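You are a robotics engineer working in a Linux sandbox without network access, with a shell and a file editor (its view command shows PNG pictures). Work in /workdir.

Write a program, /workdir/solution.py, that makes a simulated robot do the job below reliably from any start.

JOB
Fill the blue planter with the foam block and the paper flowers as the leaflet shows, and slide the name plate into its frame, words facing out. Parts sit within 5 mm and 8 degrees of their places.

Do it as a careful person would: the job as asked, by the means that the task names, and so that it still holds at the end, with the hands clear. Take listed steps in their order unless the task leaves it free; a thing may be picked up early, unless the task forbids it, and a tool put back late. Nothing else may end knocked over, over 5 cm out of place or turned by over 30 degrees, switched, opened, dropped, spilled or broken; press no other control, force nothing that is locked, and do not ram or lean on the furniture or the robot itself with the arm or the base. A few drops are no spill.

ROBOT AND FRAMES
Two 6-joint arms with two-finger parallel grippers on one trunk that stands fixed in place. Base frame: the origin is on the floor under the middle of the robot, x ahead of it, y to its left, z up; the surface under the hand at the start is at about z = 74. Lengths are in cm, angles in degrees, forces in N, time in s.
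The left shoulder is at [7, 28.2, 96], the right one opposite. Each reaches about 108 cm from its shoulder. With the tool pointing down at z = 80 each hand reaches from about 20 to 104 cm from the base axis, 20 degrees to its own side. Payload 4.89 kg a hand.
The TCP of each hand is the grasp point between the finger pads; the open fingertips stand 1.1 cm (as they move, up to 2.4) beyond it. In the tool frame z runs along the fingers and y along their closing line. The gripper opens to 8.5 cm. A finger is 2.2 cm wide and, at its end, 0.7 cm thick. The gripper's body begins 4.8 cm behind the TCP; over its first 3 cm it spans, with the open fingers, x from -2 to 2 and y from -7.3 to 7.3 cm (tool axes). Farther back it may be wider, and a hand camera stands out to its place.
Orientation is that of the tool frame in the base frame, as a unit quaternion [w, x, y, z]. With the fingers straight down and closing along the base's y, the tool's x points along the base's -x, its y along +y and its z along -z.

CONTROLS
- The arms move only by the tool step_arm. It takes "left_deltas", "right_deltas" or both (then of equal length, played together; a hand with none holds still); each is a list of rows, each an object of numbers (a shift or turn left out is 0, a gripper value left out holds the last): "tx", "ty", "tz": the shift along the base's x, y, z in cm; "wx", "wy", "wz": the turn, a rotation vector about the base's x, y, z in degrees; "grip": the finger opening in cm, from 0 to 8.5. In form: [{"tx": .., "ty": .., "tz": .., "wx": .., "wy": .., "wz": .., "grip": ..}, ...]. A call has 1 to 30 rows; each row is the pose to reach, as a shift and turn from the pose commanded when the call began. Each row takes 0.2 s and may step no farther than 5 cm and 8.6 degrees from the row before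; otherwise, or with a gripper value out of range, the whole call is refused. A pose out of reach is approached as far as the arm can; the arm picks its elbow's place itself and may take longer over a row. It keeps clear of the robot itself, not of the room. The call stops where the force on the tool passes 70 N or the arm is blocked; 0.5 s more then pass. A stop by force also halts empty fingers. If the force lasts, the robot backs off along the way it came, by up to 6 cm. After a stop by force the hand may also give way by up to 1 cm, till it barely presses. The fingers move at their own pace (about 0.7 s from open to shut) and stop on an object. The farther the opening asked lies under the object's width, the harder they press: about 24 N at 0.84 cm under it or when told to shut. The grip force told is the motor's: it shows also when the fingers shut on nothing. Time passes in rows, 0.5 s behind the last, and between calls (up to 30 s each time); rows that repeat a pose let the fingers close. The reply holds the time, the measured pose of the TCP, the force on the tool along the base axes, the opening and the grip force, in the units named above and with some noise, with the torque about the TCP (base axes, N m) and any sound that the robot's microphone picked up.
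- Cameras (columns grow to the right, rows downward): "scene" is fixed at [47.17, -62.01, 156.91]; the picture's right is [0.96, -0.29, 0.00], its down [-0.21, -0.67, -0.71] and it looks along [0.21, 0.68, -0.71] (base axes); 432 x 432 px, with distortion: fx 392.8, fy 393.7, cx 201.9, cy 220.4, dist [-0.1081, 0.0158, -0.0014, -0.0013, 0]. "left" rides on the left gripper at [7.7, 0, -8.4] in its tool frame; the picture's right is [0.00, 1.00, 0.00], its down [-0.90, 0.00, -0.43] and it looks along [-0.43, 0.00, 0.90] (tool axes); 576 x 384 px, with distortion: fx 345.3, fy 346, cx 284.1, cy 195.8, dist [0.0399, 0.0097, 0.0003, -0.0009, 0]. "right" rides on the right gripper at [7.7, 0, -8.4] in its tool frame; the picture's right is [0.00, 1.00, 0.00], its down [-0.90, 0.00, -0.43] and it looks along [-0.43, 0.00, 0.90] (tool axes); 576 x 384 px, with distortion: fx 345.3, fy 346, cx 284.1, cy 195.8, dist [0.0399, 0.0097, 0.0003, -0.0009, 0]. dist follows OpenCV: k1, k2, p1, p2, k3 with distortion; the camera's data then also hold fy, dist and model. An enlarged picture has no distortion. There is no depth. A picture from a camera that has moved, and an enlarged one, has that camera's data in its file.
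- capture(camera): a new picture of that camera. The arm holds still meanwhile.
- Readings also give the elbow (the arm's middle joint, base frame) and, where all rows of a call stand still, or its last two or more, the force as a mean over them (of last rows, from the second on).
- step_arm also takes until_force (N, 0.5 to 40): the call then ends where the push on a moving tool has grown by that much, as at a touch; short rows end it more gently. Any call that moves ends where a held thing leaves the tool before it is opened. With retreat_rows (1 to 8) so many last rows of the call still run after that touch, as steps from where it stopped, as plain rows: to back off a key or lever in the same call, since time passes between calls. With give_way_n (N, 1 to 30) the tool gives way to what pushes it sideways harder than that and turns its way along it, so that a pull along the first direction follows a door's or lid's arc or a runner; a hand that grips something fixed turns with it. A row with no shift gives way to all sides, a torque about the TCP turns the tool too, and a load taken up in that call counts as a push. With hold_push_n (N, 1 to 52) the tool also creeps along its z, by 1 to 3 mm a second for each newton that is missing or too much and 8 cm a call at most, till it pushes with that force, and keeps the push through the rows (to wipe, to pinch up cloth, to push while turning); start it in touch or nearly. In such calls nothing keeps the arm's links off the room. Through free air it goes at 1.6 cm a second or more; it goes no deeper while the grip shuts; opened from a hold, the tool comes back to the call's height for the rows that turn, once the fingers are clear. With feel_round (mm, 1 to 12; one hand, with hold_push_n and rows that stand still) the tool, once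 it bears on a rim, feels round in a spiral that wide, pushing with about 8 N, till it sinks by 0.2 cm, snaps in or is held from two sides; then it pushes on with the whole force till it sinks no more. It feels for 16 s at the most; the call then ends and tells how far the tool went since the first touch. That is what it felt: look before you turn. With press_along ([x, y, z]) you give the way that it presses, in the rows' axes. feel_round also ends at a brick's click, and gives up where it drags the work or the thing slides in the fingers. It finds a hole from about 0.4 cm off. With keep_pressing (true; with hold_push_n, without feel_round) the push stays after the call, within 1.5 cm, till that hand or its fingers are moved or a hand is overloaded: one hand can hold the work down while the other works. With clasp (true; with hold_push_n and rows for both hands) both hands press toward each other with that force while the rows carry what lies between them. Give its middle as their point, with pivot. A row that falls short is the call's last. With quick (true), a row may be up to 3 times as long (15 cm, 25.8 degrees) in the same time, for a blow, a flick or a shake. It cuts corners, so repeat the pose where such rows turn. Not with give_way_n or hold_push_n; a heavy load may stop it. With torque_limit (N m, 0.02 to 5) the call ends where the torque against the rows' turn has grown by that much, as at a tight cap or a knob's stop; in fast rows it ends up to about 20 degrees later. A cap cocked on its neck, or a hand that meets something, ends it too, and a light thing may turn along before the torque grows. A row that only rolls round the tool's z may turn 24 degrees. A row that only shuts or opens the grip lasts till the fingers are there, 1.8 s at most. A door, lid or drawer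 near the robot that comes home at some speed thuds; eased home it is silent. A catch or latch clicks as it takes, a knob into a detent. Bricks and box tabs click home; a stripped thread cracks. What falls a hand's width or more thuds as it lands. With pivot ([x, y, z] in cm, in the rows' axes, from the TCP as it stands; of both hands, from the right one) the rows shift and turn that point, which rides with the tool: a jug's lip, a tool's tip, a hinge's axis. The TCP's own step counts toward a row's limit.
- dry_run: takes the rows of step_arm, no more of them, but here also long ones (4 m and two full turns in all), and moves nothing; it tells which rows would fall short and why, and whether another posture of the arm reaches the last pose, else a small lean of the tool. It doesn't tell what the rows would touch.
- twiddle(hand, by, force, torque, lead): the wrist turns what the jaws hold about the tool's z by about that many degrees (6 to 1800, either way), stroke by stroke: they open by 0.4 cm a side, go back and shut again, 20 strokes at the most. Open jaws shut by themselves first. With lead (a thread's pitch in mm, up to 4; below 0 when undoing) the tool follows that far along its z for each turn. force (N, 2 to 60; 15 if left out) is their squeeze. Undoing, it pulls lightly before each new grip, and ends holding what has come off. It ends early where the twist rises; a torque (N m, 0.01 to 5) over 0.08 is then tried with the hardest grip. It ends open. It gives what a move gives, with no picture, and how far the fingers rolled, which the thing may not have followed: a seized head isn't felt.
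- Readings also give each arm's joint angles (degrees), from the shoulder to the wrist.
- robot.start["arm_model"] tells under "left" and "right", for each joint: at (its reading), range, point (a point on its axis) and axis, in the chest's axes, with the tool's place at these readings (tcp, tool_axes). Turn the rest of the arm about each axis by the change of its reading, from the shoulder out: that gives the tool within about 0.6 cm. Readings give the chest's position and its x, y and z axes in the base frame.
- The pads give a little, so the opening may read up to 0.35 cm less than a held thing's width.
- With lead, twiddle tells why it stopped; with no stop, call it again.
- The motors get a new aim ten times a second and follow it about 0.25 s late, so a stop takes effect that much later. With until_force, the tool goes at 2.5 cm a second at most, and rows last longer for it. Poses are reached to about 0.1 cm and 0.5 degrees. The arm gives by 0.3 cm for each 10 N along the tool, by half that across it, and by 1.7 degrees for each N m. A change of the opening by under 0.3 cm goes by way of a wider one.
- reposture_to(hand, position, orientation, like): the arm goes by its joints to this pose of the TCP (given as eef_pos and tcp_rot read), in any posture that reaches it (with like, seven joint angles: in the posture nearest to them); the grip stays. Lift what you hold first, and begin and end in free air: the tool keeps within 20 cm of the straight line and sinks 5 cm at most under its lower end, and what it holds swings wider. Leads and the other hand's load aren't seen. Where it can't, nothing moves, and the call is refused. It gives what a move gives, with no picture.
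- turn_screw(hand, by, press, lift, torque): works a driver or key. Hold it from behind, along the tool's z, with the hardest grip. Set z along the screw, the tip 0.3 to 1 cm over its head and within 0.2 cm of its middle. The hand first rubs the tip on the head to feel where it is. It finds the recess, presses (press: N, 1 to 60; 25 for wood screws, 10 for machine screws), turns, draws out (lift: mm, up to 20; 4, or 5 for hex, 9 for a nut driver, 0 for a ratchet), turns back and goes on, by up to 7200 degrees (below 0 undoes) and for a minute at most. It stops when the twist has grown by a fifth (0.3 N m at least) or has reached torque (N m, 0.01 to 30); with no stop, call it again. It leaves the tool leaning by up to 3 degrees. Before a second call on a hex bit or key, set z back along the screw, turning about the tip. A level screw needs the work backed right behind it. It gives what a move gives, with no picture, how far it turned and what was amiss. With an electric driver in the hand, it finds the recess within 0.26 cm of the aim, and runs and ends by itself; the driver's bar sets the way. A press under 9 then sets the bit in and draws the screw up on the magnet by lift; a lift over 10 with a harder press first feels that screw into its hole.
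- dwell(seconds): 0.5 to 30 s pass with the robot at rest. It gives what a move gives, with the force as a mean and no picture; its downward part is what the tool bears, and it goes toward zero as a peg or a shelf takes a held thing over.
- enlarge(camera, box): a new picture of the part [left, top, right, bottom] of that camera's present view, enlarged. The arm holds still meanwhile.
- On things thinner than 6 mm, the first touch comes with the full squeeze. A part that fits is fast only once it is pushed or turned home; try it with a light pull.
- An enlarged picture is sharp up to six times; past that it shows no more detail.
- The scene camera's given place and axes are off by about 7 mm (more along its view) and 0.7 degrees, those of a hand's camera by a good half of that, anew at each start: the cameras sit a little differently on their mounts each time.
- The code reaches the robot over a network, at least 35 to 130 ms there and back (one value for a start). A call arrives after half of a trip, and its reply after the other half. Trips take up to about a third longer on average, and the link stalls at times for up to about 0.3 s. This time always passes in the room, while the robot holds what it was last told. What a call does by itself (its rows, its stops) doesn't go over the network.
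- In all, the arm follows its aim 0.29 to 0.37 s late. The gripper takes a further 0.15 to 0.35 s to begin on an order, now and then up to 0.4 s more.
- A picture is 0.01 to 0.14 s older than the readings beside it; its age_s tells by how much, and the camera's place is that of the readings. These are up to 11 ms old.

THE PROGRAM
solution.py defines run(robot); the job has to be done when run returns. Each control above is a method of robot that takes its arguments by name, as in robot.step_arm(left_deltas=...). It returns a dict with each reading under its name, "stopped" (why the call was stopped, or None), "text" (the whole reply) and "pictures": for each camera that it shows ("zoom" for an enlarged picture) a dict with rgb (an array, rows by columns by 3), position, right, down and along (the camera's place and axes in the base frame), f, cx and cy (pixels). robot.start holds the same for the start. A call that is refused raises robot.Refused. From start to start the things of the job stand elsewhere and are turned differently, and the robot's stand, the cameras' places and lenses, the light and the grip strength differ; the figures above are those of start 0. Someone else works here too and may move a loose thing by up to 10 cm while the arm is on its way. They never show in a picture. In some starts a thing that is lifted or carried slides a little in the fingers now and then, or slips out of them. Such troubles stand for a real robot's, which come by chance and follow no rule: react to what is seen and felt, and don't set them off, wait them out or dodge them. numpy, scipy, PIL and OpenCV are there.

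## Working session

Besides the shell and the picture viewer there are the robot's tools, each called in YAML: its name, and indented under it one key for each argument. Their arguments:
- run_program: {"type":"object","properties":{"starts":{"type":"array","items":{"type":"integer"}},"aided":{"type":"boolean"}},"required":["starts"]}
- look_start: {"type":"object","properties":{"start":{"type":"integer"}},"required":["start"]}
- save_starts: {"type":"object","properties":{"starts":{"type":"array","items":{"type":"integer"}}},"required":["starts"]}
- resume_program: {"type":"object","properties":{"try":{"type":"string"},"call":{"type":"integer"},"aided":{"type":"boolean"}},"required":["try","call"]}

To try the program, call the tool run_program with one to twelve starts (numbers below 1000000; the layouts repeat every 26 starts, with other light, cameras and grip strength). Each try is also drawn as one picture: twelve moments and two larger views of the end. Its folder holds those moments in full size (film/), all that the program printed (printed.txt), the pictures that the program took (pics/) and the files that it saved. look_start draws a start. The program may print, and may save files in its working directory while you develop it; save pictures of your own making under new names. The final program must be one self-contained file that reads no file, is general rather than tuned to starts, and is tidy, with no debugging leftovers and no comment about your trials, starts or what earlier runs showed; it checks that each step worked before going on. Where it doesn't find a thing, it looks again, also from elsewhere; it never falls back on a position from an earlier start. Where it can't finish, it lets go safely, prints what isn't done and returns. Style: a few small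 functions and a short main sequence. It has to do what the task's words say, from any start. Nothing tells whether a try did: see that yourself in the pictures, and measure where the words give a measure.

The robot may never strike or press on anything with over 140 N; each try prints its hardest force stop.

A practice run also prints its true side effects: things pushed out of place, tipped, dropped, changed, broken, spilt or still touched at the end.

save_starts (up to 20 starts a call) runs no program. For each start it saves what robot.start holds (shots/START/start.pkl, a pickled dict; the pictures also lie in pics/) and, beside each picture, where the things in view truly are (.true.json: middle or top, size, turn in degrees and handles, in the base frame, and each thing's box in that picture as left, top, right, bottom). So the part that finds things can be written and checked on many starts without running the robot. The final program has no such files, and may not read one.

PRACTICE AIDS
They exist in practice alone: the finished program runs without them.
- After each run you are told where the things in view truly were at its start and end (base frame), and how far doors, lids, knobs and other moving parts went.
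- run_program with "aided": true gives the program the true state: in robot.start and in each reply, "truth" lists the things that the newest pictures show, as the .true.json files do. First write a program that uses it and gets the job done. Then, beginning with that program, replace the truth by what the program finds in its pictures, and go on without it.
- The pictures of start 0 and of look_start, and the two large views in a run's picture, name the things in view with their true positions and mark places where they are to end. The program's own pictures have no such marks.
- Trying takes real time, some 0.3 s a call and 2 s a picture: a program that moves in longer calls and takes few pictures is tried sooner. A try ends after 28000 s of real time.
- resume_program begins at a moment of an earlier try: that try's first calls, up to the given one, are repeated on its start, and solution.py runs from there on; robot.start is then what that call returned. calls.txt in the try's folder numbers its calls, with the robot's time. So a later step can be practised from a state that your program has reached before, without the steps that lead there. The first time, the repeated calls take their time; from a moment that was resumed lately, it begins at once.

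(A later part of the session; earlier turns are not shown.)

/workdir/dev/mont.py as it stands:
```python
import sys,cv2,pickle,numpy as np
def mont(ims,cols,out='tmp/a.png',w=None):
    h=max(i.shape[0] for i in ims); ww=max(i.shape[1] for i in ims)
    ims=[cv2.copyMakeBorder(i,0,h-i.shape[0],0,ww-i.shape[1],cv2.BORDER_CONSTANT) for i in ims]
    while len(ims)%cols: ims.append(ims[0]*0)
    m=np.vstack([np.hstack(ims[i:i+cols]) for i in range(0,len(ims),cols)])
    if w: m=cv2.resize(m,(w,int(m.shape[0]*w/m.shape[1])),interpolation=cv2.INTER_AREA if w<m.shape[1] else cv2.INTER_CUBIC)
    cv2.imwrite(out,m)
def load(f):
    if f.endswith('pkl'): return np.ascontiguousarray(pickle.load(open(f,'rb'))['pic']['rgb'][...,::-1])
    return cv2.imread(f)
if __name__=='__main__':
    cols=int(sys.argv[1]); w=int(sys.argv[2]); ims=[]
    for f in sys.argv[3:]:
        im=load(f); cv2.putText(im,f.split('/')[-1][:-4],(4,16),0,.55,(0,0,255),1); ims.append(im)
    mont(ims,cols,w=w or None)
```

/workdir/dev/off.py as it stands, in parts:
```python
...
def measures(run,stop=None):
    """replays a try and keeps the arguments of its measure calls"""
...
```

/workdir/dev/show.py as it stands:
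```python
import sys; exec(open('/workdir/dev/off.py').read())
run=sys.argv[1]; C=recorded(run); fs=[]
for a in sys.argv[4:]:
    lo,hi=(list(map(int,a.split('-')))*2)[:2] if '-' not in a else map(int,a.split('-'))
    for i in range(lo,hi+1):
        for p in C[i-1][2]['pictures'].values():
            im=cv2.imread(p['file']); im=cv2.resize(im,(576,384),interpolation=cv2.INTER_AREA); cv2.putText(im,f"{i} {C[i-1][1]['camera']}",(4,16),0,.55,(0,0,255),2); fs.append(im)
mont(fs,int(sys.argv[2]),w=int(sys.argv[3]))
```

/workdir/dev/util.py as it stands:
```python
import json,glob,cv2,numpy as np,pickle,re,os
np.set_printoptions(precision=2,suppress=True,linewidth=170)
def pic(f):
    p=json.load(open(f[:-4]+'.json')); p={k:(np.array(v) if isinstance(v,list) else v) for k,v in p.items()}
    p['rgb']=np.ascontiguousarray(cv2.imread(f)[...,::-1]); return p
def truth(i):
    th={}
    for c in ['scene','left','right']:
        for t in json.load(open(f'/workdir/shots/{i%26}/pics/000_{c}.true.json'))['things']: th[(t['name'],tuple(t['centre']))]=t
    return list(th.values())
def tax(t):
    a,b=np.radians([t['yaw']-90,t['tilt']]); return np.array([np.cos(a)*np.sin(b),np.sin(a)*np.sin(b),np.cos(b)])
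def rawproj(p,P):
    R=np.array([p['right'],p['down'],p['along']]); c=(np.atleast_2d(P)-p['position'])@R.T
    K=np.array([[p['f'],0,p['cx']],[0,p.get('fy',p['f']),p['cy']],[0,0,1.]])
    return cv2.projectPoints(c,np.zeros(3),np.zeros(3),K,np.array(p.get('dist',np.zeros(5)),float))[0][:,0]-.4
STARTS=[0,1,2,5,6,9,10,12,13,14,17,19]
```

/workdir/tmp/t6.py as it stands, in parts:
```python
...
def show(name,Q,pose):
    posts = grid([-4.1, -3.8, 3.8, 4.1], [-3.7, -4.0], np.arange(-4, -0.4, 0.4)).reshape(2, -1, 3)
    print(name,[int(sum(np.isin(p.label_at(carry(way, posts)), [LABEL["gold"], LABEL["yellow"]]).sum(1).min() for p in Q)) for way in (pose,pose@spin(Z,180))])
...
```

run_program:
  starts: [73,71,74,77,76,72,69,64,66,75]

```text
start 73: the program ran to its end; ended at 1199 s after 406 calls; force stops 0; side effects: none; picture: runs/015_start73/film.png
truly, at the start (base frame, cm): blue planter middle [83.2, 4.6, 76.3], turned -76.0 degrees; dry foam block middle [63.2, 8.5, 76.6], turned 94.0 degrees; red crepe tulip middle [78.0, 2.5, 75.2], turned 11.0 degrees; yellow crepe tulip middle [87.9, -4.6, 79.4], turned 68.0 degrees; purple crepe tulip middle [68.8, 34.9, 75.0], turned -47.0 degrees; orange crepe tulip middle [89.4, 28.1, 75.2], turned 176.0 degrees; white crepe daisy middle [101.5, -27.0, 75.2], turned -102.0 degrees; pink crepe daisy middle [65.2, -28.6, 75.2], turned -135.0 degrees; white crepe daisy middle [90.8, -20.7, 75.2], turned -33.0 degrees; name plate middle [63.9, -12.9, 76.9], turned -85.0 degrees; stem block middle [75.8, 27.0, 76.2], turned -90.0 degrees; slotted block middle [63.9, -12.9, 74.9], turned -85.0 degrees; stem block middle [79.8, -20.0, 75.7], turned -90.0 degrees
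truly, at the end (base frame, cm): blue planter middle [83.5, 4.4, 76.3], turned -77.0 degrees; dry foam block middle [83.9, 4.5, 77.4], turned -77.0 degrees; red crepe tulip middle [83.5, 12.6, 85.8], turned -65.0 degrees; yellow crepe tulip middle [84.6, 7.2, 85.8], turned -150.0 degrees; purple crepe tulip middle [86.0, 2.1, 85.8], turned 73.0 degrees; orange crepe tulip middle [87.0, -3.3, 85.8], turned 102.0 degrees; white crepe daisy middle [83.8, -1.0, 80.4], turned 124.0 degrees; pink crepe daisy middle [82.6, 4.2, 80.3], turned 106.0 degrees; white crepe daisy middle [81.4, 9.5, 80.3], turned 103.0 degrees; name plate middle [80.2, 3.7, 77.6], turned -77.0 degrees; black thumb nut middle [66.8, -57.0, 74.8], turned -90.0 degrees; brass bush middle [69.8, -47.0, 74.9], turned -90.0 degrees; brass bush middle [69.8, -41.0, 74.9], turned -90.0 degrees
Looking again, because the fingers did not get the red tulip.
The planter is filled.

start 71: the program ran to its end; ended at 1079 s after 364 calls; force stops 0; side effects: none; picture: runs/015_start71/film.png
truly, at the start (base frame, cm): blue planter middle [83.8, -11.9, 76.3], turned 82.0 degrees; dry foam block middle [65.3, -11.5, 76.6], turned -88.0 degrees; red crepe tulip middle [90.2, -1.5, 75.2], turned 178.0 degrees; yellow crepe tulip middle [82.8, -19.0, 83.8], turned -124.0 degrees; purple crepe tulip middle [64.1, 12.6, 75.2], turned -157.0 degrees; orange crepe tulip middle [57.1, -13.5, 75.2], turned -19.0 degrees; white crepe daisy middle [83.7, -47.4, 75.2], turned -170.0 degrees; pink crepe daisy middle [73.6, -21.5, 75.2], turned -74.0 degrees; white crepe daisy middle [63.4, -47.1, 75.2], turned 156.0 degrees; name plate middle [63.0, -32.7, 76.9], turned -114.0 degrees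; slotted block middle [63.0, -32.7, 74.9], turned -114.0 degrees; stem block middle [79.8, 13.4, 76.2], turned -86.0 degrees; stem block middle [79.8, -35.0, 75.7], turned -90.0 degrees; brass bush middle [69.8, -56.0, 74.9], turned -90.0 degrees
truly, at the end (base frame, cm): blue planter middle [83.1, -11.8, 76.3], turned -98.0 degrees; dry foam block middle [83.4, -12.0, 77.4], turned -98.0 degrees; red crepe tulip middle [85.9, -4.2, 85.8], turned -144.0 degrees; yellow crepe tulip middle [84.9, -9.6, 85.8], turned 95.0 degrees; purple crepe tulip middle [84.5, -14.7, 85.8], turned 73.0 degrees; orange crepe tulip middle [83.6, -20.2, 85.8], turned 82.0 degrees; white crepe daisy middle [81.4, -17.1, 80.3], turned 53.0 degrees; pink crepe daisy middle [82.2, -11.8, 80.3], turned 77.0 degrees; white crepe daisy middle [82.9, -6.5, 80.3], turned 61.0 degrees; name plate middle [79.8, -11.4, 77.6], turned -98.0 degrees; slotted block middle [63.1, -32.7, 74.9], turned -114.0 degrees
The planter is filled.

start 74: the program ran to its end; ended at 2021 s after 645 calls; force stops 0; side effects: planter orange on the floor; picture: runs/015_start74/film.png
truly, at the start (base frame, cm): blue planter middle [85.1, 8.6, 76.3], turned 90.0 degrees; dry foam block middle [70.2, 8.7, 76.6], turned 94.0 degrees; red crepe tulip middle [85.2, 38.7, 75.0], turned 0.0 degrees; yellow crepe tulip middle [90.6, 30.1, 75.2], turned 174.0 degrees; purple crepe tulip middle [61.2, 29.4, 75.2], turned 180.0 degrees; orange crepe tulip middle [79.3, 16.9, 80.8], turned 16.0 degrees; white crepe daisy middle [79.8, -27.0, 75.2], turned 93.0 degrees; pink crepe daisy middle [64.4, -20.8, 75.2], turned -113.0 degrees; white crepe daisy middle [98.8, -19.2, 75.2], turned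 -178.0 degrees; name plate middle [65.2, -9.0, 76.9], turned -51.0 degrees; stem block middle [75.4, 32.1, 76.2], turned -89.0 degrees; slotted block middle [65.2, -9.0, 74.9], turned -51.0 degrees; brass bush middle [69.8, -36.0, 74.9], turned -90.0 degrees; brass bush middle [69.8, -42.0, 74.9], turned -90.0 degrees; black shafted roller middle [80.8, -35.5, 80.8], turned -90.0 degrees; stem block middle [79.8, -15.0, 75.7], turned -90.0 degrees
truly, at the end (base frame, cm): blue planter middle [84.5, 8.2, 76.3], turned -90.0 degrees; dry foam block middle [84.8, 8.2, 77.4], turned -90.0 degrees; red crepe tulip middle [86.0, 16.4, 85.8], turned 91.0 degrees; yellow crepe tulip middle [86.1, 10.9, 85.8], turned 90.0 degrees; purple crepe tulip middle [86.1, 5.7, 85.8], turned 90.0 degrees; orange crepe tulip middle [68.5, 53.2, 1.2], turned 62.0 degrees; white crepe daisy middle [79.8, -27.0, 75.2], turned 93.0 degrees; pink crepe daisy middle [64.4, -20.8, 75.2], turned -113.0 degrees; white crepe daisy middle [98.8, -19.2, 75.2], turned -178.0 degrees; name plate middle [81.3, 8.2, 77.6], turned -90.0 degrees; black thumb nut middle [66.8, -52.0, 74.8], turned -90.0 degrees; black thumb nut middle [66.8, -59.0, 74.8], turned -90.0 degrees; brass bush middle [69.8, -42.0, 74.9], turned -90.0 degrees
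Looking again, because the orange tulip is no longer where it was.
Looking again, because a orange tulip is not to be seen.
Looking again, because a orange tulip is not to be seen.
Looking again, because a orange tulip is not to be seen.
Looking again, because a orange tulip is not to be seen.
Looking again, because a orange tulip is not to be seen.
Looking again, because a orange tulip is not to be seen.
Looking again, because a orange tulip is not to be seen.
Looking again, because a orange tulip is not to be seen.
Looking again, because a orange tulip is not to be seen.
Looking again, because a orange tulip is not to be seen.
Looking again, because a orange tulip is not to be seen.
Not done, or not seen to be done: orange tulip, white daisy, pink daisy, white daisy.

start 77: the program ran to its end; ended at 2011 s after 657 calls; force stops 0; side effects: planter yellow on the floor; picture: runs/015_start77/film.png
truly, at the start (base frame, cm): blue planter middle [78.7, -2.3, 76.3], turned -88.0 degrees; dry foam block middle [66.4, -4.5, 76.6], turned -114.0 degrees; red crepe tulip middle [64.8, 23.2, 75.2], turned -21.0 degrees; yellow crepe tulip middle [75.5, 7.0, 79.6], turned -1.0 degrees; purple crepe tulip middle [58.2, 13.7, 75.2], turned 14.0 degrees; orange crepe tulip middle [90.1, 17.9, 75.2], turned 164.0 degrees; white crepe daisy middle [70.3, -32.2, 75.2], turned 177.0 degrees; pink crepe daisy middle [89.0, -5.6, 75.2], turned 37.0 degrees; white crepe daisy middle [99.3, -25.8, 75.2], turned 99.0 degrees; name plate middle [63.1, -27.7, 76.9], turned -89.0 degrees; stem block middle [76.2, 20.2, 76.2], turned -84.0 degrees; slotted block middle [63.1, -27.7, 74.9], turned -89.0 degrees; black shafted roller middle [80.8, -45.5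, 80.8], turned -90.0 degrees; brass bush middle [69.8, -46.0, 74.9], turned -90.0 degrees; stem block middle [79.8, -25.0, 75.7], turned -90.0 degrees; silver shafted roller middle [80.8, -52.5, 80.4], turned -90.0 degrees
truly, at the end (base frame, cm): blue planter middle [78.8, -2.2, 76.3], turned -88.0 degrees; dry foam block middle [79.2, -2.2, 77.4], turned -88.0 degrees; red crepe tulip middle [80.2, 5.8, 85.8], turned 53.0 degrees; yellow crepe tulip middle [65.2, 40.2, 1.2], turned -19.0 degrees; purple crepe tulip middle [80.8, -4.8, 85.8], turned 85.0 degrees; orange crepe tulip middle [80.8, -10.4, 85.8], turned 82.0 degrees; white crepe daisy middle [70.3, -32.2, 75.2], turned 177.0 degrees; pink crepe daisy middle [92.6, -30.7, 75.2], turned 3.0 degrees; white crepe daisy middle [99.3, -25.8, 75.2], turned 99.0 degrees; name plate middle [75.6, -2.3, 77.6], turned -88.0 degrees; brass bush middle [69.8, -46.0, 74.9], turned -90.0 degrees; brass bush middle [69.8, -52.0, 74.9], turned -90.0 degrees; black thumb nut middle [66.8, -62.0, 74.8], turned -90.0 degrees
Looking again, because the yellow tulip is no longer where it was.
Looking again, because a yellow tulip is not to be seen.
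Looking again, because a yellow tulip is not to be seen.
Looking again, because a yellow tulip is not to be seen.
Looking again, because a yellow tulip is not to be seen.
Looking again, because a yellow tulip is not to be seen.
Looking again, because a yellow tulip is not to be seen.
Looking again, because a yellow tulip is not to be seen.
Looking again, because a yellow tulip is not to be seen.
Looking again, because a yellow tulip is not to be seen.
Looking again, because a yellow tulip is not to be seen.
Looking again, because a yellow tulip is not to be seen.
Not done, or not seen to be done: yellow tulip, white daisy, pink daisy, white daisy.

start 76: the program ran to its end; ended at 1108 s after 404 calls; force stops 0; side effects: none; picture: runs/015_start76/film.png
truly, at the start (base frame, cm): blue planter middle [65.9, -6.5, 76.3], turned -90.0 degrees; dry foam block middle [54.4, -3.8, 76.6], turned -96.0 degrees; red crepe tulip middle [79.6, -12.9, 75.2], turned 171.0 degrees; yellow crepe tulip middle [60.1, 7.1, 77.8], turned 53.0 degrees; purple crepe tulip middle [81.1, 13.2, 75.2], turned -32.0 degrees; orange crepe tulip middle [85.8, -7.3, 75.2], turned 157.0 degrees; white crepe daisy middle [89.1, -33.6, 75.2], turned 123.0 degrees; pink crepe daisy middle [89.3, -42.2, 75.2], turned 0.0 degrees; white crepe daisy middle [57.8, -44.1, 75.2], turned 139.0 degrees; name plate middle [53.1, -31.8, 76.9], turned -107.0 degrees; stem block middle [65.8, 17.0, 76.2], turned -90.0 degrees; black shafted roller middle [70.8, -50.5, 80.8], turned -90.0 degrees; stem block middle [69.8, -30.0, 75.7], turned -90.0 degrees; silver shafted roller middle [70.8, -57.5, 80.4], turned -90.0 degrees; brass bush middle [59.8, -51.0, 74.9], turned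 -90.0 degrees; slotted block middle [53.1, -31.8, 74.9], turned -107.0 degrees
truly, at the end (base frame, cm): blue planter middle [66.2, -6.7, 76.3], turned -89.0 degrees; dry foam block middle [66.7, -6.8, 77.4], turned -89.0 degrees; red crepe tulip middle [68.1, 1.4, 85.8], turned 53.0 degrees; yellow crepe tulip middle [68.0, -3.9, 85.8], turned -1.0 degrees; purple crepe tulip middle [68.1, -9.3, 85.8], turned 85.0 degrees; pink crepe daisy middle [65.4, -6.8, 80.3], turned 92.0 degrees; white crepe daisy middle [65.3, -1.4, 80.3], turned 94.0 degrees; name plate middle [63.0, -6.7, 77.6], turned -89.0 degrees; brass bush middle [59.8, -51.0, 74.9], turned -90.0 degrees; slotted block middle [53.1, -31.9, 74.9], turned -107.0 degrees; brass bush middle [59.8, -57.0, 74.9], turned -90.0 degrees; black thumb nut middle [56.8, -67.0, 74.8], turned -90.0 degrees; black shafted roller middle [70.8, -50.5, 80.8], turned -90.0 degrees; silver shafted roller middle [70.8, -57.5, 80.4], turned -90.0 degrees
The planter is filled.

start 72: the program ran to its end; ended at 1039 s after 366 calls; force stops 0; side effects: none; picture: runs/015_start72/film.png
truly, at the start (base frame, cm): blue planter middle [65.7, -6.1, 76.3], turned -91.0 degrees; dry foam block middle [56.2, -4.0, 76.6], turned -97.0 degrees; red crepe tulip middle [78.9, -4.5, 75.2], turned -151.0 degrees; yellow crepe tulip middle [78.7, 5.9, 75.2], turned 28.0 degrees; purple crepe tulip middle [49.9, 8.4, 75.2], turned -19.0 degrees; orange crepe tulip middle [71.1, 0.6, 78.8], turned -1.0 degrees; white crepe daisy middle [67.2, -43.2, 75.2], turned -138.0 degrees; pink crepe daisy middle [81.0, -28.7, 75.2], turned 163.0 degrees; white crepe daisy middle [80.3, -18.5, 75.2],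 turned -110.0 degrees; name plate middle [53.7, -32.4, 76.9], turned -100.0 degrees; stem block middle [63.7, 17.5, 76.2], turned -99.0 degrees; black shafted roller middle [70.8, -50.5, 80.8], turned -90.0 degrees; brass bush middle [59.8, -51.0, 74.9], turned -90.0 degrees; silver shafted roller middle [70.8, -57.5, 80.4], turned -90.0 degrees; brass bush middle [59.8, -57.0, 74.9], turned -90.0 degrees; slotted block middle [53.7, -32.4, 74.9], turned -100.0 degrees
truly, at the end (base frame, cm): blue planter middle [65.8, -6.4, 76.3], turned -91.0 degrees; dry foam block middle [66.1, -6.4, 77.4], turned -91.0 degrees; red crepe tulip middle [67.6, 1.5, 85.8], turned 84.0 degrees; yellow crepe tulip middle [67.5, -3.7, 85.8], turned 78.0 degrees; purple crepe tulip middle [67.3, -8.9, 85.8], turned 94.0 degrees; orange crepe tulip middle [67.3, -14.5, 85.8], turned 145.0 degrees; white crepe daisy middle [64.8, -11.8, 80.3], turned 53.0 degrees; pink crepe daisy middle [64.8, -6.4, 80.3], turned 66.0 degrees; white crepe daisy middle [64.9, -1.0, 80.3], turned 116.0 degrees; name plate middle [62.6, -6.3, 77.6], turned -91.0 degrees; brass bush middle [59.8, -51.0, 74.9], turned -90.0 degrees; slotted block middle [53.7, -32.4, 74.9], turned -100.0 degrees; brass bush middle [59.8, -57.0, 74.9], turned -90.0 degrees; black thumb nut middle [56.8, -67.0, 74.8], turned -90.0 degrees; black shafted roller middle [70.8, -50.5, 80.8], turned -90.0 degrees; silver shafted roller middle [70.8, -57.5, 80.4], turned -90.0 degrees
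The planter is filled.

start 69: the program ran to its end; ended at 1338 s after 460 calls; force stops 0; side effects: none; picture: runs/015_start69/film.png
truly, at the start (base frame, cm): blue planter middle [73.4, -6.5, 76.3], turned -90.0 degrees; dry foam block middle [62.3, -1.6, 76.6], turned -73.0 degrees; red crepe tulip middle [68.9, 3.7, 80.5], turned 64.0 degrees; yellow crepe tulip middle [53.2, 19.3, 75.2], turned -173.0 degrees; purple crepe tulip middle [82.1, 25.4, 75.0], turned 40.0 degrees; orange crepe tulip middle [80.7, 15.1, 75.2], turned 2.0 degrees; white crepe daisy middle [85.1, 3.4, 75.2], turned -94.0 degrees; pink crepe daisy middle [85.2, -17.7, 75.2], turned -165.0 degrees; white crepe daisy middle [64.6, -39.8, 75.2], turned 59.0 degrees; name plate middle [59.8, -28.5, 76.9], turned -90.0 degrees; stem block middle [70.8, 17.0, 76.2], turned -90.0 degrees; slotted block middle [59.8, -28.5, 74.9], turned -90.0 degrees; stem block middle [74.8, -30.0, 75.7], turned -90.0 degrees
truly, at the end (base frame, cm): blue planter middle [73.8, -6.9, 76.3], turned -90.0 degrees; dry foam block middle [74.2, -7.0, 77.4], turned -90.0 degrees; red crepe tulip middle [75.5, 1.3, 85.8], turned 76.0 degrees; yellow crepe tulip middle [75.6, -4.5, 85.8], turned 179.0 degrees; purple crepe tulip middle [75.7, -9.7, 85.8], turned 74.0 degrees; orange crepe tulip middle [75.4, -15.3, 85.8], turned 105.0 degrees; white crepe daisy middle [72.9, -1.6, 80.3], turned 56.0 degrees; pink crepe daisy middle [72.9, -7.1, 80.4], turned 88.0 degrees; white crepe daisy middle [72.9, -12.4, 80.3], turned 98.0 degrees; name plate middle [70.5, -7.0, 77.6], turned -90.0 degrees; brass bush middle [64.8, -51.0, 74.9], turned -90.0 degrees; brass bush middle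 [64.8, -57.0, 74.9], turned -90.0 degrees; slotted block middle [59.8, -28.5, 74.9], turned -90.0 degrees; black thumb nut middle [61.8, -67.0, 74.8], turned -90.0 degrees
Looking again, because the fingers did not get the yellow tulip.
Looking again, because the purple tulip slipped out of the fingers.
The planter is filled.

start 64: the program ran to its end; ended at 6775 s after 2709 calls; force stops 0; side effects: none; picture: runs/015_start64/film.png
truly, at the start (base frame, cm): blue planter middle [76.9, -9.3, 76.3], turned -39.0 degrees; dry foam block middle [59.1, -6.7, 76.6], turned -86.0 degrees; red crepe tulip middle [59.7, 14.3, 75.2], turned 9.0 degrees; yellow crepe tulip middle [69.8, 11.3, 80.3], turned 4.0 degrees; purple crepe tulip middle [80.7, 15.4, 75.2], turned -13.0 degrees; orange crepe tulip middle [84.2, 22.9, 75.0], turned 8.0 degrees; white crepe daisy middle [59.2, -38.8, 75.2], turned -70.0 degrees; pink crepe daisy middle [86.4, -29.1, 75.2], turned -96.0 degrees; white crepe daisy middle [80.6, -37.1, 75.2], turned -57.0 degrees; name plate middle [56.8, -24.5, 76.9], turned -73.0 degrees; brass bush middle [64.8, -51.0, 74.9], turned -90.0 degrees; black shafted roller middle [75.8, -50.5, 80.8], turned -90.0 degrees; slotted block middle [56.8, -24.5, 74.9], turned -73.0 degrees; stem block middle [73.0, -28.5, 75.7], turned -96.0 degrees; brass bush middle [64.8, -57.0, 74.9], turned -90.0 degrees; silver shafted roller middle [75.8, -57.5, 80.4], turned -90.0 degrees
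truly, at the end (base frame, cm): blue planter middle [77.6, -9.5, 76.3], turned -39.0 degrees; dry foam block middle [77.8, -9.3, 77.4], turned -39.0 degrees; red crepe tulip middle [72.3, -3.2, 85.8], turned 125.0 degrees; yellow crepe tulip middle [76.7, -6.5, 85.8], turned 88.0 degrees; purple crepe tulip middle [80.7, -9.8, 85.8], turned 133.0 degrees; orange crepe tulip middle [84.8, -13.2, 85.8], turned 98.0 degrees; white crepe daisy middle [72.8, -6.9, 80.3], turned 123.0 degrees; pink crepe daisy middle [77.0, -10.4, 80.4], turned 142.0 degrees; white crepe daisy middle [81.2, -13.7, 80.3], turned 121.0 degrees; name plate middle [75.6, -12.0, 77.6], turned -39.0 degrees; brass bush middle [64.8, -51.0, 74.9], turned -90.0 degrees; brass bush middle [64.8, -57.0, 74.9], turned -90.0 degrees; black thumb nut middle [61.8, -67.0, 74.8], turned -90.0 degrees; slotted block middle [56.8, -24.5, 74.9], turned -73.0 degrees
Looking again, because the yellow tulip does not stand in its hole.
Looking again, because the fingers did not get the orange tulip.
The planter is filled.

start 66: the program ran to its end; ended at 2488 s after 849 calls; force stops 0; side effects: none; picture: runs/015_start66/film.png
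truly, at the start (base frame, cm): blue planter middle [68.2, -7.8, 76.3], turned -104.0 degrees; dry foam block middle [50.4, -7.7, 76.6], turned -92.0 degrees; red crepe tulip middle [74.7, 17.3, 75.2], turned 168.0 degrees; yellow crepe tulip middle [73.8, 18.1, 76.6], turned -174.0 degrees; purple crepe tulip middle [41.4, -4.7, 75.2], turned -8.0 degrees; orange crepe tulip middle [55.2, 9.9, 75.2], turned 90.0 degrees; white crepe daisy middle [65.3, -42.8, 75.2], turned -112.0 degrees; pink crepe daisy middle [57.9, -16.4, 75.2], turned -104.0 degrees; white crepe daisy middle [77.8, -28.8, 75.2], turned -28.0 degrees; name plate middle [53.3, -26.5, 76.9], turned -84.0 degrees; stem block middle [65.2, 19.6, 76.2], turned -90.0 degrees; black shafted roller middle [65.8, -50.5, 80.8], turned -90.0 degrees; brass bush middle [54.8, -51.0, 74.9], turned -90.0 degrees; silver shafted roller middle [65.8, -57.5, 80.4], turned -90.0 degrees; brass bush middle [54.8, -57.0, 74.9], turned -90.0 degrees; stem block middle [64.8, -30.0, 75.7], turned -90.0 degrees
truly, at the end (base frame, cm): blue planter middle [67.9, -8.9, 76.3], turned -104.0 degrees; dry foam block middle [68.3, -9.1, 77.4], turned -104.0 degrees; red crepe tulip middle [71.5, -1.3, 85.8], turned 137.0 degrees; yellow crepe tulip middle [70.4, -7.0, 85.8], turned -59.0 degrees; purple crepe tulip middle [69.0, -11.8, 85.8], turned 77.0 degrees; orange crepe tulip middle [67.7, -17.1, 85.8], turned 69.0 degrees; white crepe daisy middle [65.7, -14.0, 80.3], turned 67.0 degrees; pink crepe daisy middle [67.0, -8.8, 80.3], turned 106.0 degrees; white crepe daisy middle [68.4, -3.5, 80.3], turned 111.0 degrees; name plate middle [64.7, -8.1, 77.6], turned -104.0 degrees; brass bush middle [54.8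, -51.0, 74.9], turned -90.0 degrees; brass bush middle [54.8, -57.0, 74.9], turned -90.0 degrees; black shafted roller middle [65.8, -50.5, 80.8], turned -90.0 degrees; silver shafted roller middle [65.8, -57.5, 80.4], turned -90.0 degrees; black thumb nut middle [51.8, -67.0, 74.8], turned -90.0 degrees; slotted block middle [53.3, -26.5, 74.9], turned -84.0 degrees
Looking again, because the yellow tulip is no longer where it was.
Looking again, because the yellow tulip is no longer where it was.
Looking again, because the yellow tulip is no longer where it was.
Looking again, because the purple tulip is no longer where it was.
Looking again, because the yellow tulip is no longer where it was.
Looking again, because the yellow tulip is no longer where it was.
Looking again, because the fingers did not get the red tulip.
Looking again, because the plate slipped out of the fingers.
Looking again, because the foam block does not sit in the planter.
Looking again, because the foam does not go in.
The planter is filled.

start 75: the program did not end by itself; ended at 26569 s after 11214 calls; force stops 0; side effects: none; picture: runs/015_start75/film.png
truly, at the start (base frame, cm): blue planter middle [80.6, 1.1, 76.3], turned -122.0 degrees; dry foam block middle [64.6, 3.4, 76.6], turned -88.0 degrees; red crepe tulip middle [75.6, 18.3, 75.2], turned -73.0 degrees; yellow crepe tulip middle [89.1, 24.7, 75.2], turned -176.0 degrees; purple crepe tulip middle [57.8, 0.0, 75.2], turned 177.0 degrees; orange crepe tulip middle [75.8, 17.8, 76.4], turned -107.0 degrees; white crepe daisy middle [100.3, -24.5, 75.2], turned -31.0 degrees; pink crepe daisy middle [69.1, -30.5, 75.2], turned -4.0 degrees; white crepe daisy middle [60.5, -31.4, 75.2], turned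 9.0 degrees; name plate middle [61.6, -17.4, 76.9], turned -92.0 degrees; slotted block middle [61.6, -17.4, 74.9], turned -92.0 degrees; brass bush middle [69.8, -41.0, 74.9], turned -90.0 degrees; black shafted roller middle [80.8, -40.5, 80.8], turned -90.0 degrees; stem block middle [79.8, -20.0, 75.7], turned -90.0 degrees; brass bush middle [69.8, -47.0, 74.9], turned -90.0 degrees; silver shafted roller middle [80.8, -47.5, 80.4], turned -90.0 degrees
truly, at the end (base frame, cm): blue planter middle [80.8, 0.5, 76.3], turned -121.0 degrees; dry foam block middle [81.2, 0.2, 77.4], turned -121.0 degrees; red crepe tulip middle [73.1, 9.5, 75.2], turned 152.0 degrees; yellow crepe tulip middle [62.0, 18.4, 75.2], turned -169.0 degrees; purple crepe tulip middle [91.5, 17.4, 75.2], turned -167.0 degrees; orange crepe tulip middle [92.5, -16.4, 75.2], turned -172.0 degrees; white crepe daisy middle [82.8, 5.5, 80.3], turned 60.0 degrees; pink crepe daisy middle [80.1, 0.9, 80.3], turned 84.0 degrees; white crepe daisy middle [77.3, -3.7, 80.3], turned 166.0 degrees; name plate middle [78.1, 2.3, 77.6], turned -121.0 degrees; stem block middle [74.8, 27.4, 76.2], turned -89.0 degrees; slotted block middle [61.6, -17.4, 74.9], turned -91.0 degrees; stem block middle [79.8, -20.0, 75.7], turned -90.0 degrees; leaflet middle [108.5, 5.2, 87.3], turned -93.0 degrees; black thumb nut middle [66.8, -57.0, 74.8], turned -90.0 degrees; brass bush middle [69.8, -47.0, 74.9], turned -90.0 degrees
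Looking again, because the fingers did not get the yellow tulip.
Looking again, because the red tulip slipped out of the fingers.
Looking again, because the fingers did not get the red tulip.
Looking again, because the red tulip slipped out of the fingers.
Looking again, because the fingers did not get the red tulip.
Looking again, because the planter cannot be reached.
Looking again, because the fingers did not get the red tulip.
Looking again, because the red tulip slipped out of the fingers.
Looking again, because there is no free way for the right arm.
Looking again, because the fingers did not get the red tulip.
```

```bash
cd /workdir
for s in 74 77; do echo == $s; grep -v "undone\| 0 moved" runs/015_start$s/log.txt | cut -c1-200 | head -12; done; du -sh runs; df -h . | tail -1
```

```text
== 74
[50] calibrated [76, 60] 0.009 [70.22  8.66 79.21]
[50] scene 74.01 planter [84.69  8.6  78.61] 89.8 foam [70.22  8.66 79.21] []
[50] loose red tulip [85.2 38.6 75.1] yellow tulip [90.6 30.1 75.2] purple tulip [61.2 29.4 75.2] orange tulip [79.3 16.8 80.8] white daisy [ 98.9 -19.1  75.2] pink daisy [ 64.3 -20.8  75.3] white dai
[50] pick orange tulip left -3.15 tool z [-0.34  0.12 -0.93] grasp [1.83 0.   4.46] [-0.98  0.    0.17]
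[53] measure orange tulip 51 moved [ 0.   -0.   -0.04  0.08  0.   -0.  ] at [72.04 19.47 85.47]
[57] gap 0.61 [ 0.01 -0.02  0.05]
[63]   robot: None ['heard: thud, thud']
[64] pick planter left 0.36 tool z [ 0.  0. -1.] grasp [ 0.    0.   -0.52] [ 0.  0. -1.]
[68] measure planter 90 moved [ 0.07 -0.02  0.    0.    0.    0.07] at [84.71  8.66 78.61]
[72] gap 6.83 [-0.05 -0.02  0.06]
[83] measure plate 89 moved [ 0.23  0.21 -0.16  0.    0.    0.8 ] at [65.31 -9.05 78.95]
[83] pick plate left 2.06 tool z [ 0.  0. -1.] grasp [0.   0.   1.08] [ 0.  0. -1.]
== 77
[48] calibrated [70, 74] 0.01 [66.34 -4.44 79.23]
[48] scene 74.03 planter [78.92 -2.28 78.63] -88.4 foam [66.34 -4.44 79.23] []
[48] loose red tulip [64.8 23.2 75.2] yellow tulip [75.5  7.1 79.7] purple tulip [58.2 13.8 75.2] orange tulip [90.  17.9 75.2] white daisy [ 70.3 -32.   75.3] white daisy [ 99.5 -25.8  75.3] pink dai
[48] pick yellow tulip left -3.69 tool z [ 0.01 -0.02 -1.  ] grasp [1.85 0.   4.98] [-1.    0.   -0.09]
[51] measure yellow tulip 54 moved [ 0.    0.04 -0.01  0.12 -0.    0.  ] at [67.97 11.96 78.71]
[55] gap 0.57 [-0.03 -0.02 -0.04]
[60]   robot: None ['heard: thud']
[61] pick pink daisy right -3.47 tool z [ 0.    0.44 -0.9 ] grasp [1.35 0.   7.04] [-0.82  0.   -0.57]
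[66] measure pink daisy 31 moved [-0.    0.05  0.01  0.06  0.   -0.  ] at [86.83 -2.92 74.26]
[70] gap 4.08 [ 0.05 -0.13 -0.05]
[82] measure plate 94 moved [ 0.24  0.12 -0.06  0.    0.   -1.32] at [ 63.13 -27.73  79.07]
[82] pick plate right 1.83 tool z [ 0.  0. -1.] grasp [0.   0.   1.08] [ 0.  0. -1.]
1.4G	runs
/dev/vda        252G  3.0G   79G   4% /
```

```bash
cd /workdir; ls; wc -l dev/src/*
```

```text
dev
pics
runs
shots
solution.py
start0
tmp
  111 dev/src/10_geometry.py
   85 dev/src/20_arm.py
  119 dev/src/25_parts.py
   94 dev/src/30_pictures.py
  184 dev/src/40_measuring.py
  191 dev/src/50_finding.py
   94 dev/src/55_scene.py
  214 dev/src/60_moving.py
   72 dev/src/70_survey.py
  155 dev/src/80_handling.py
  259 dev/src/90_steps.py
 1578 total
```

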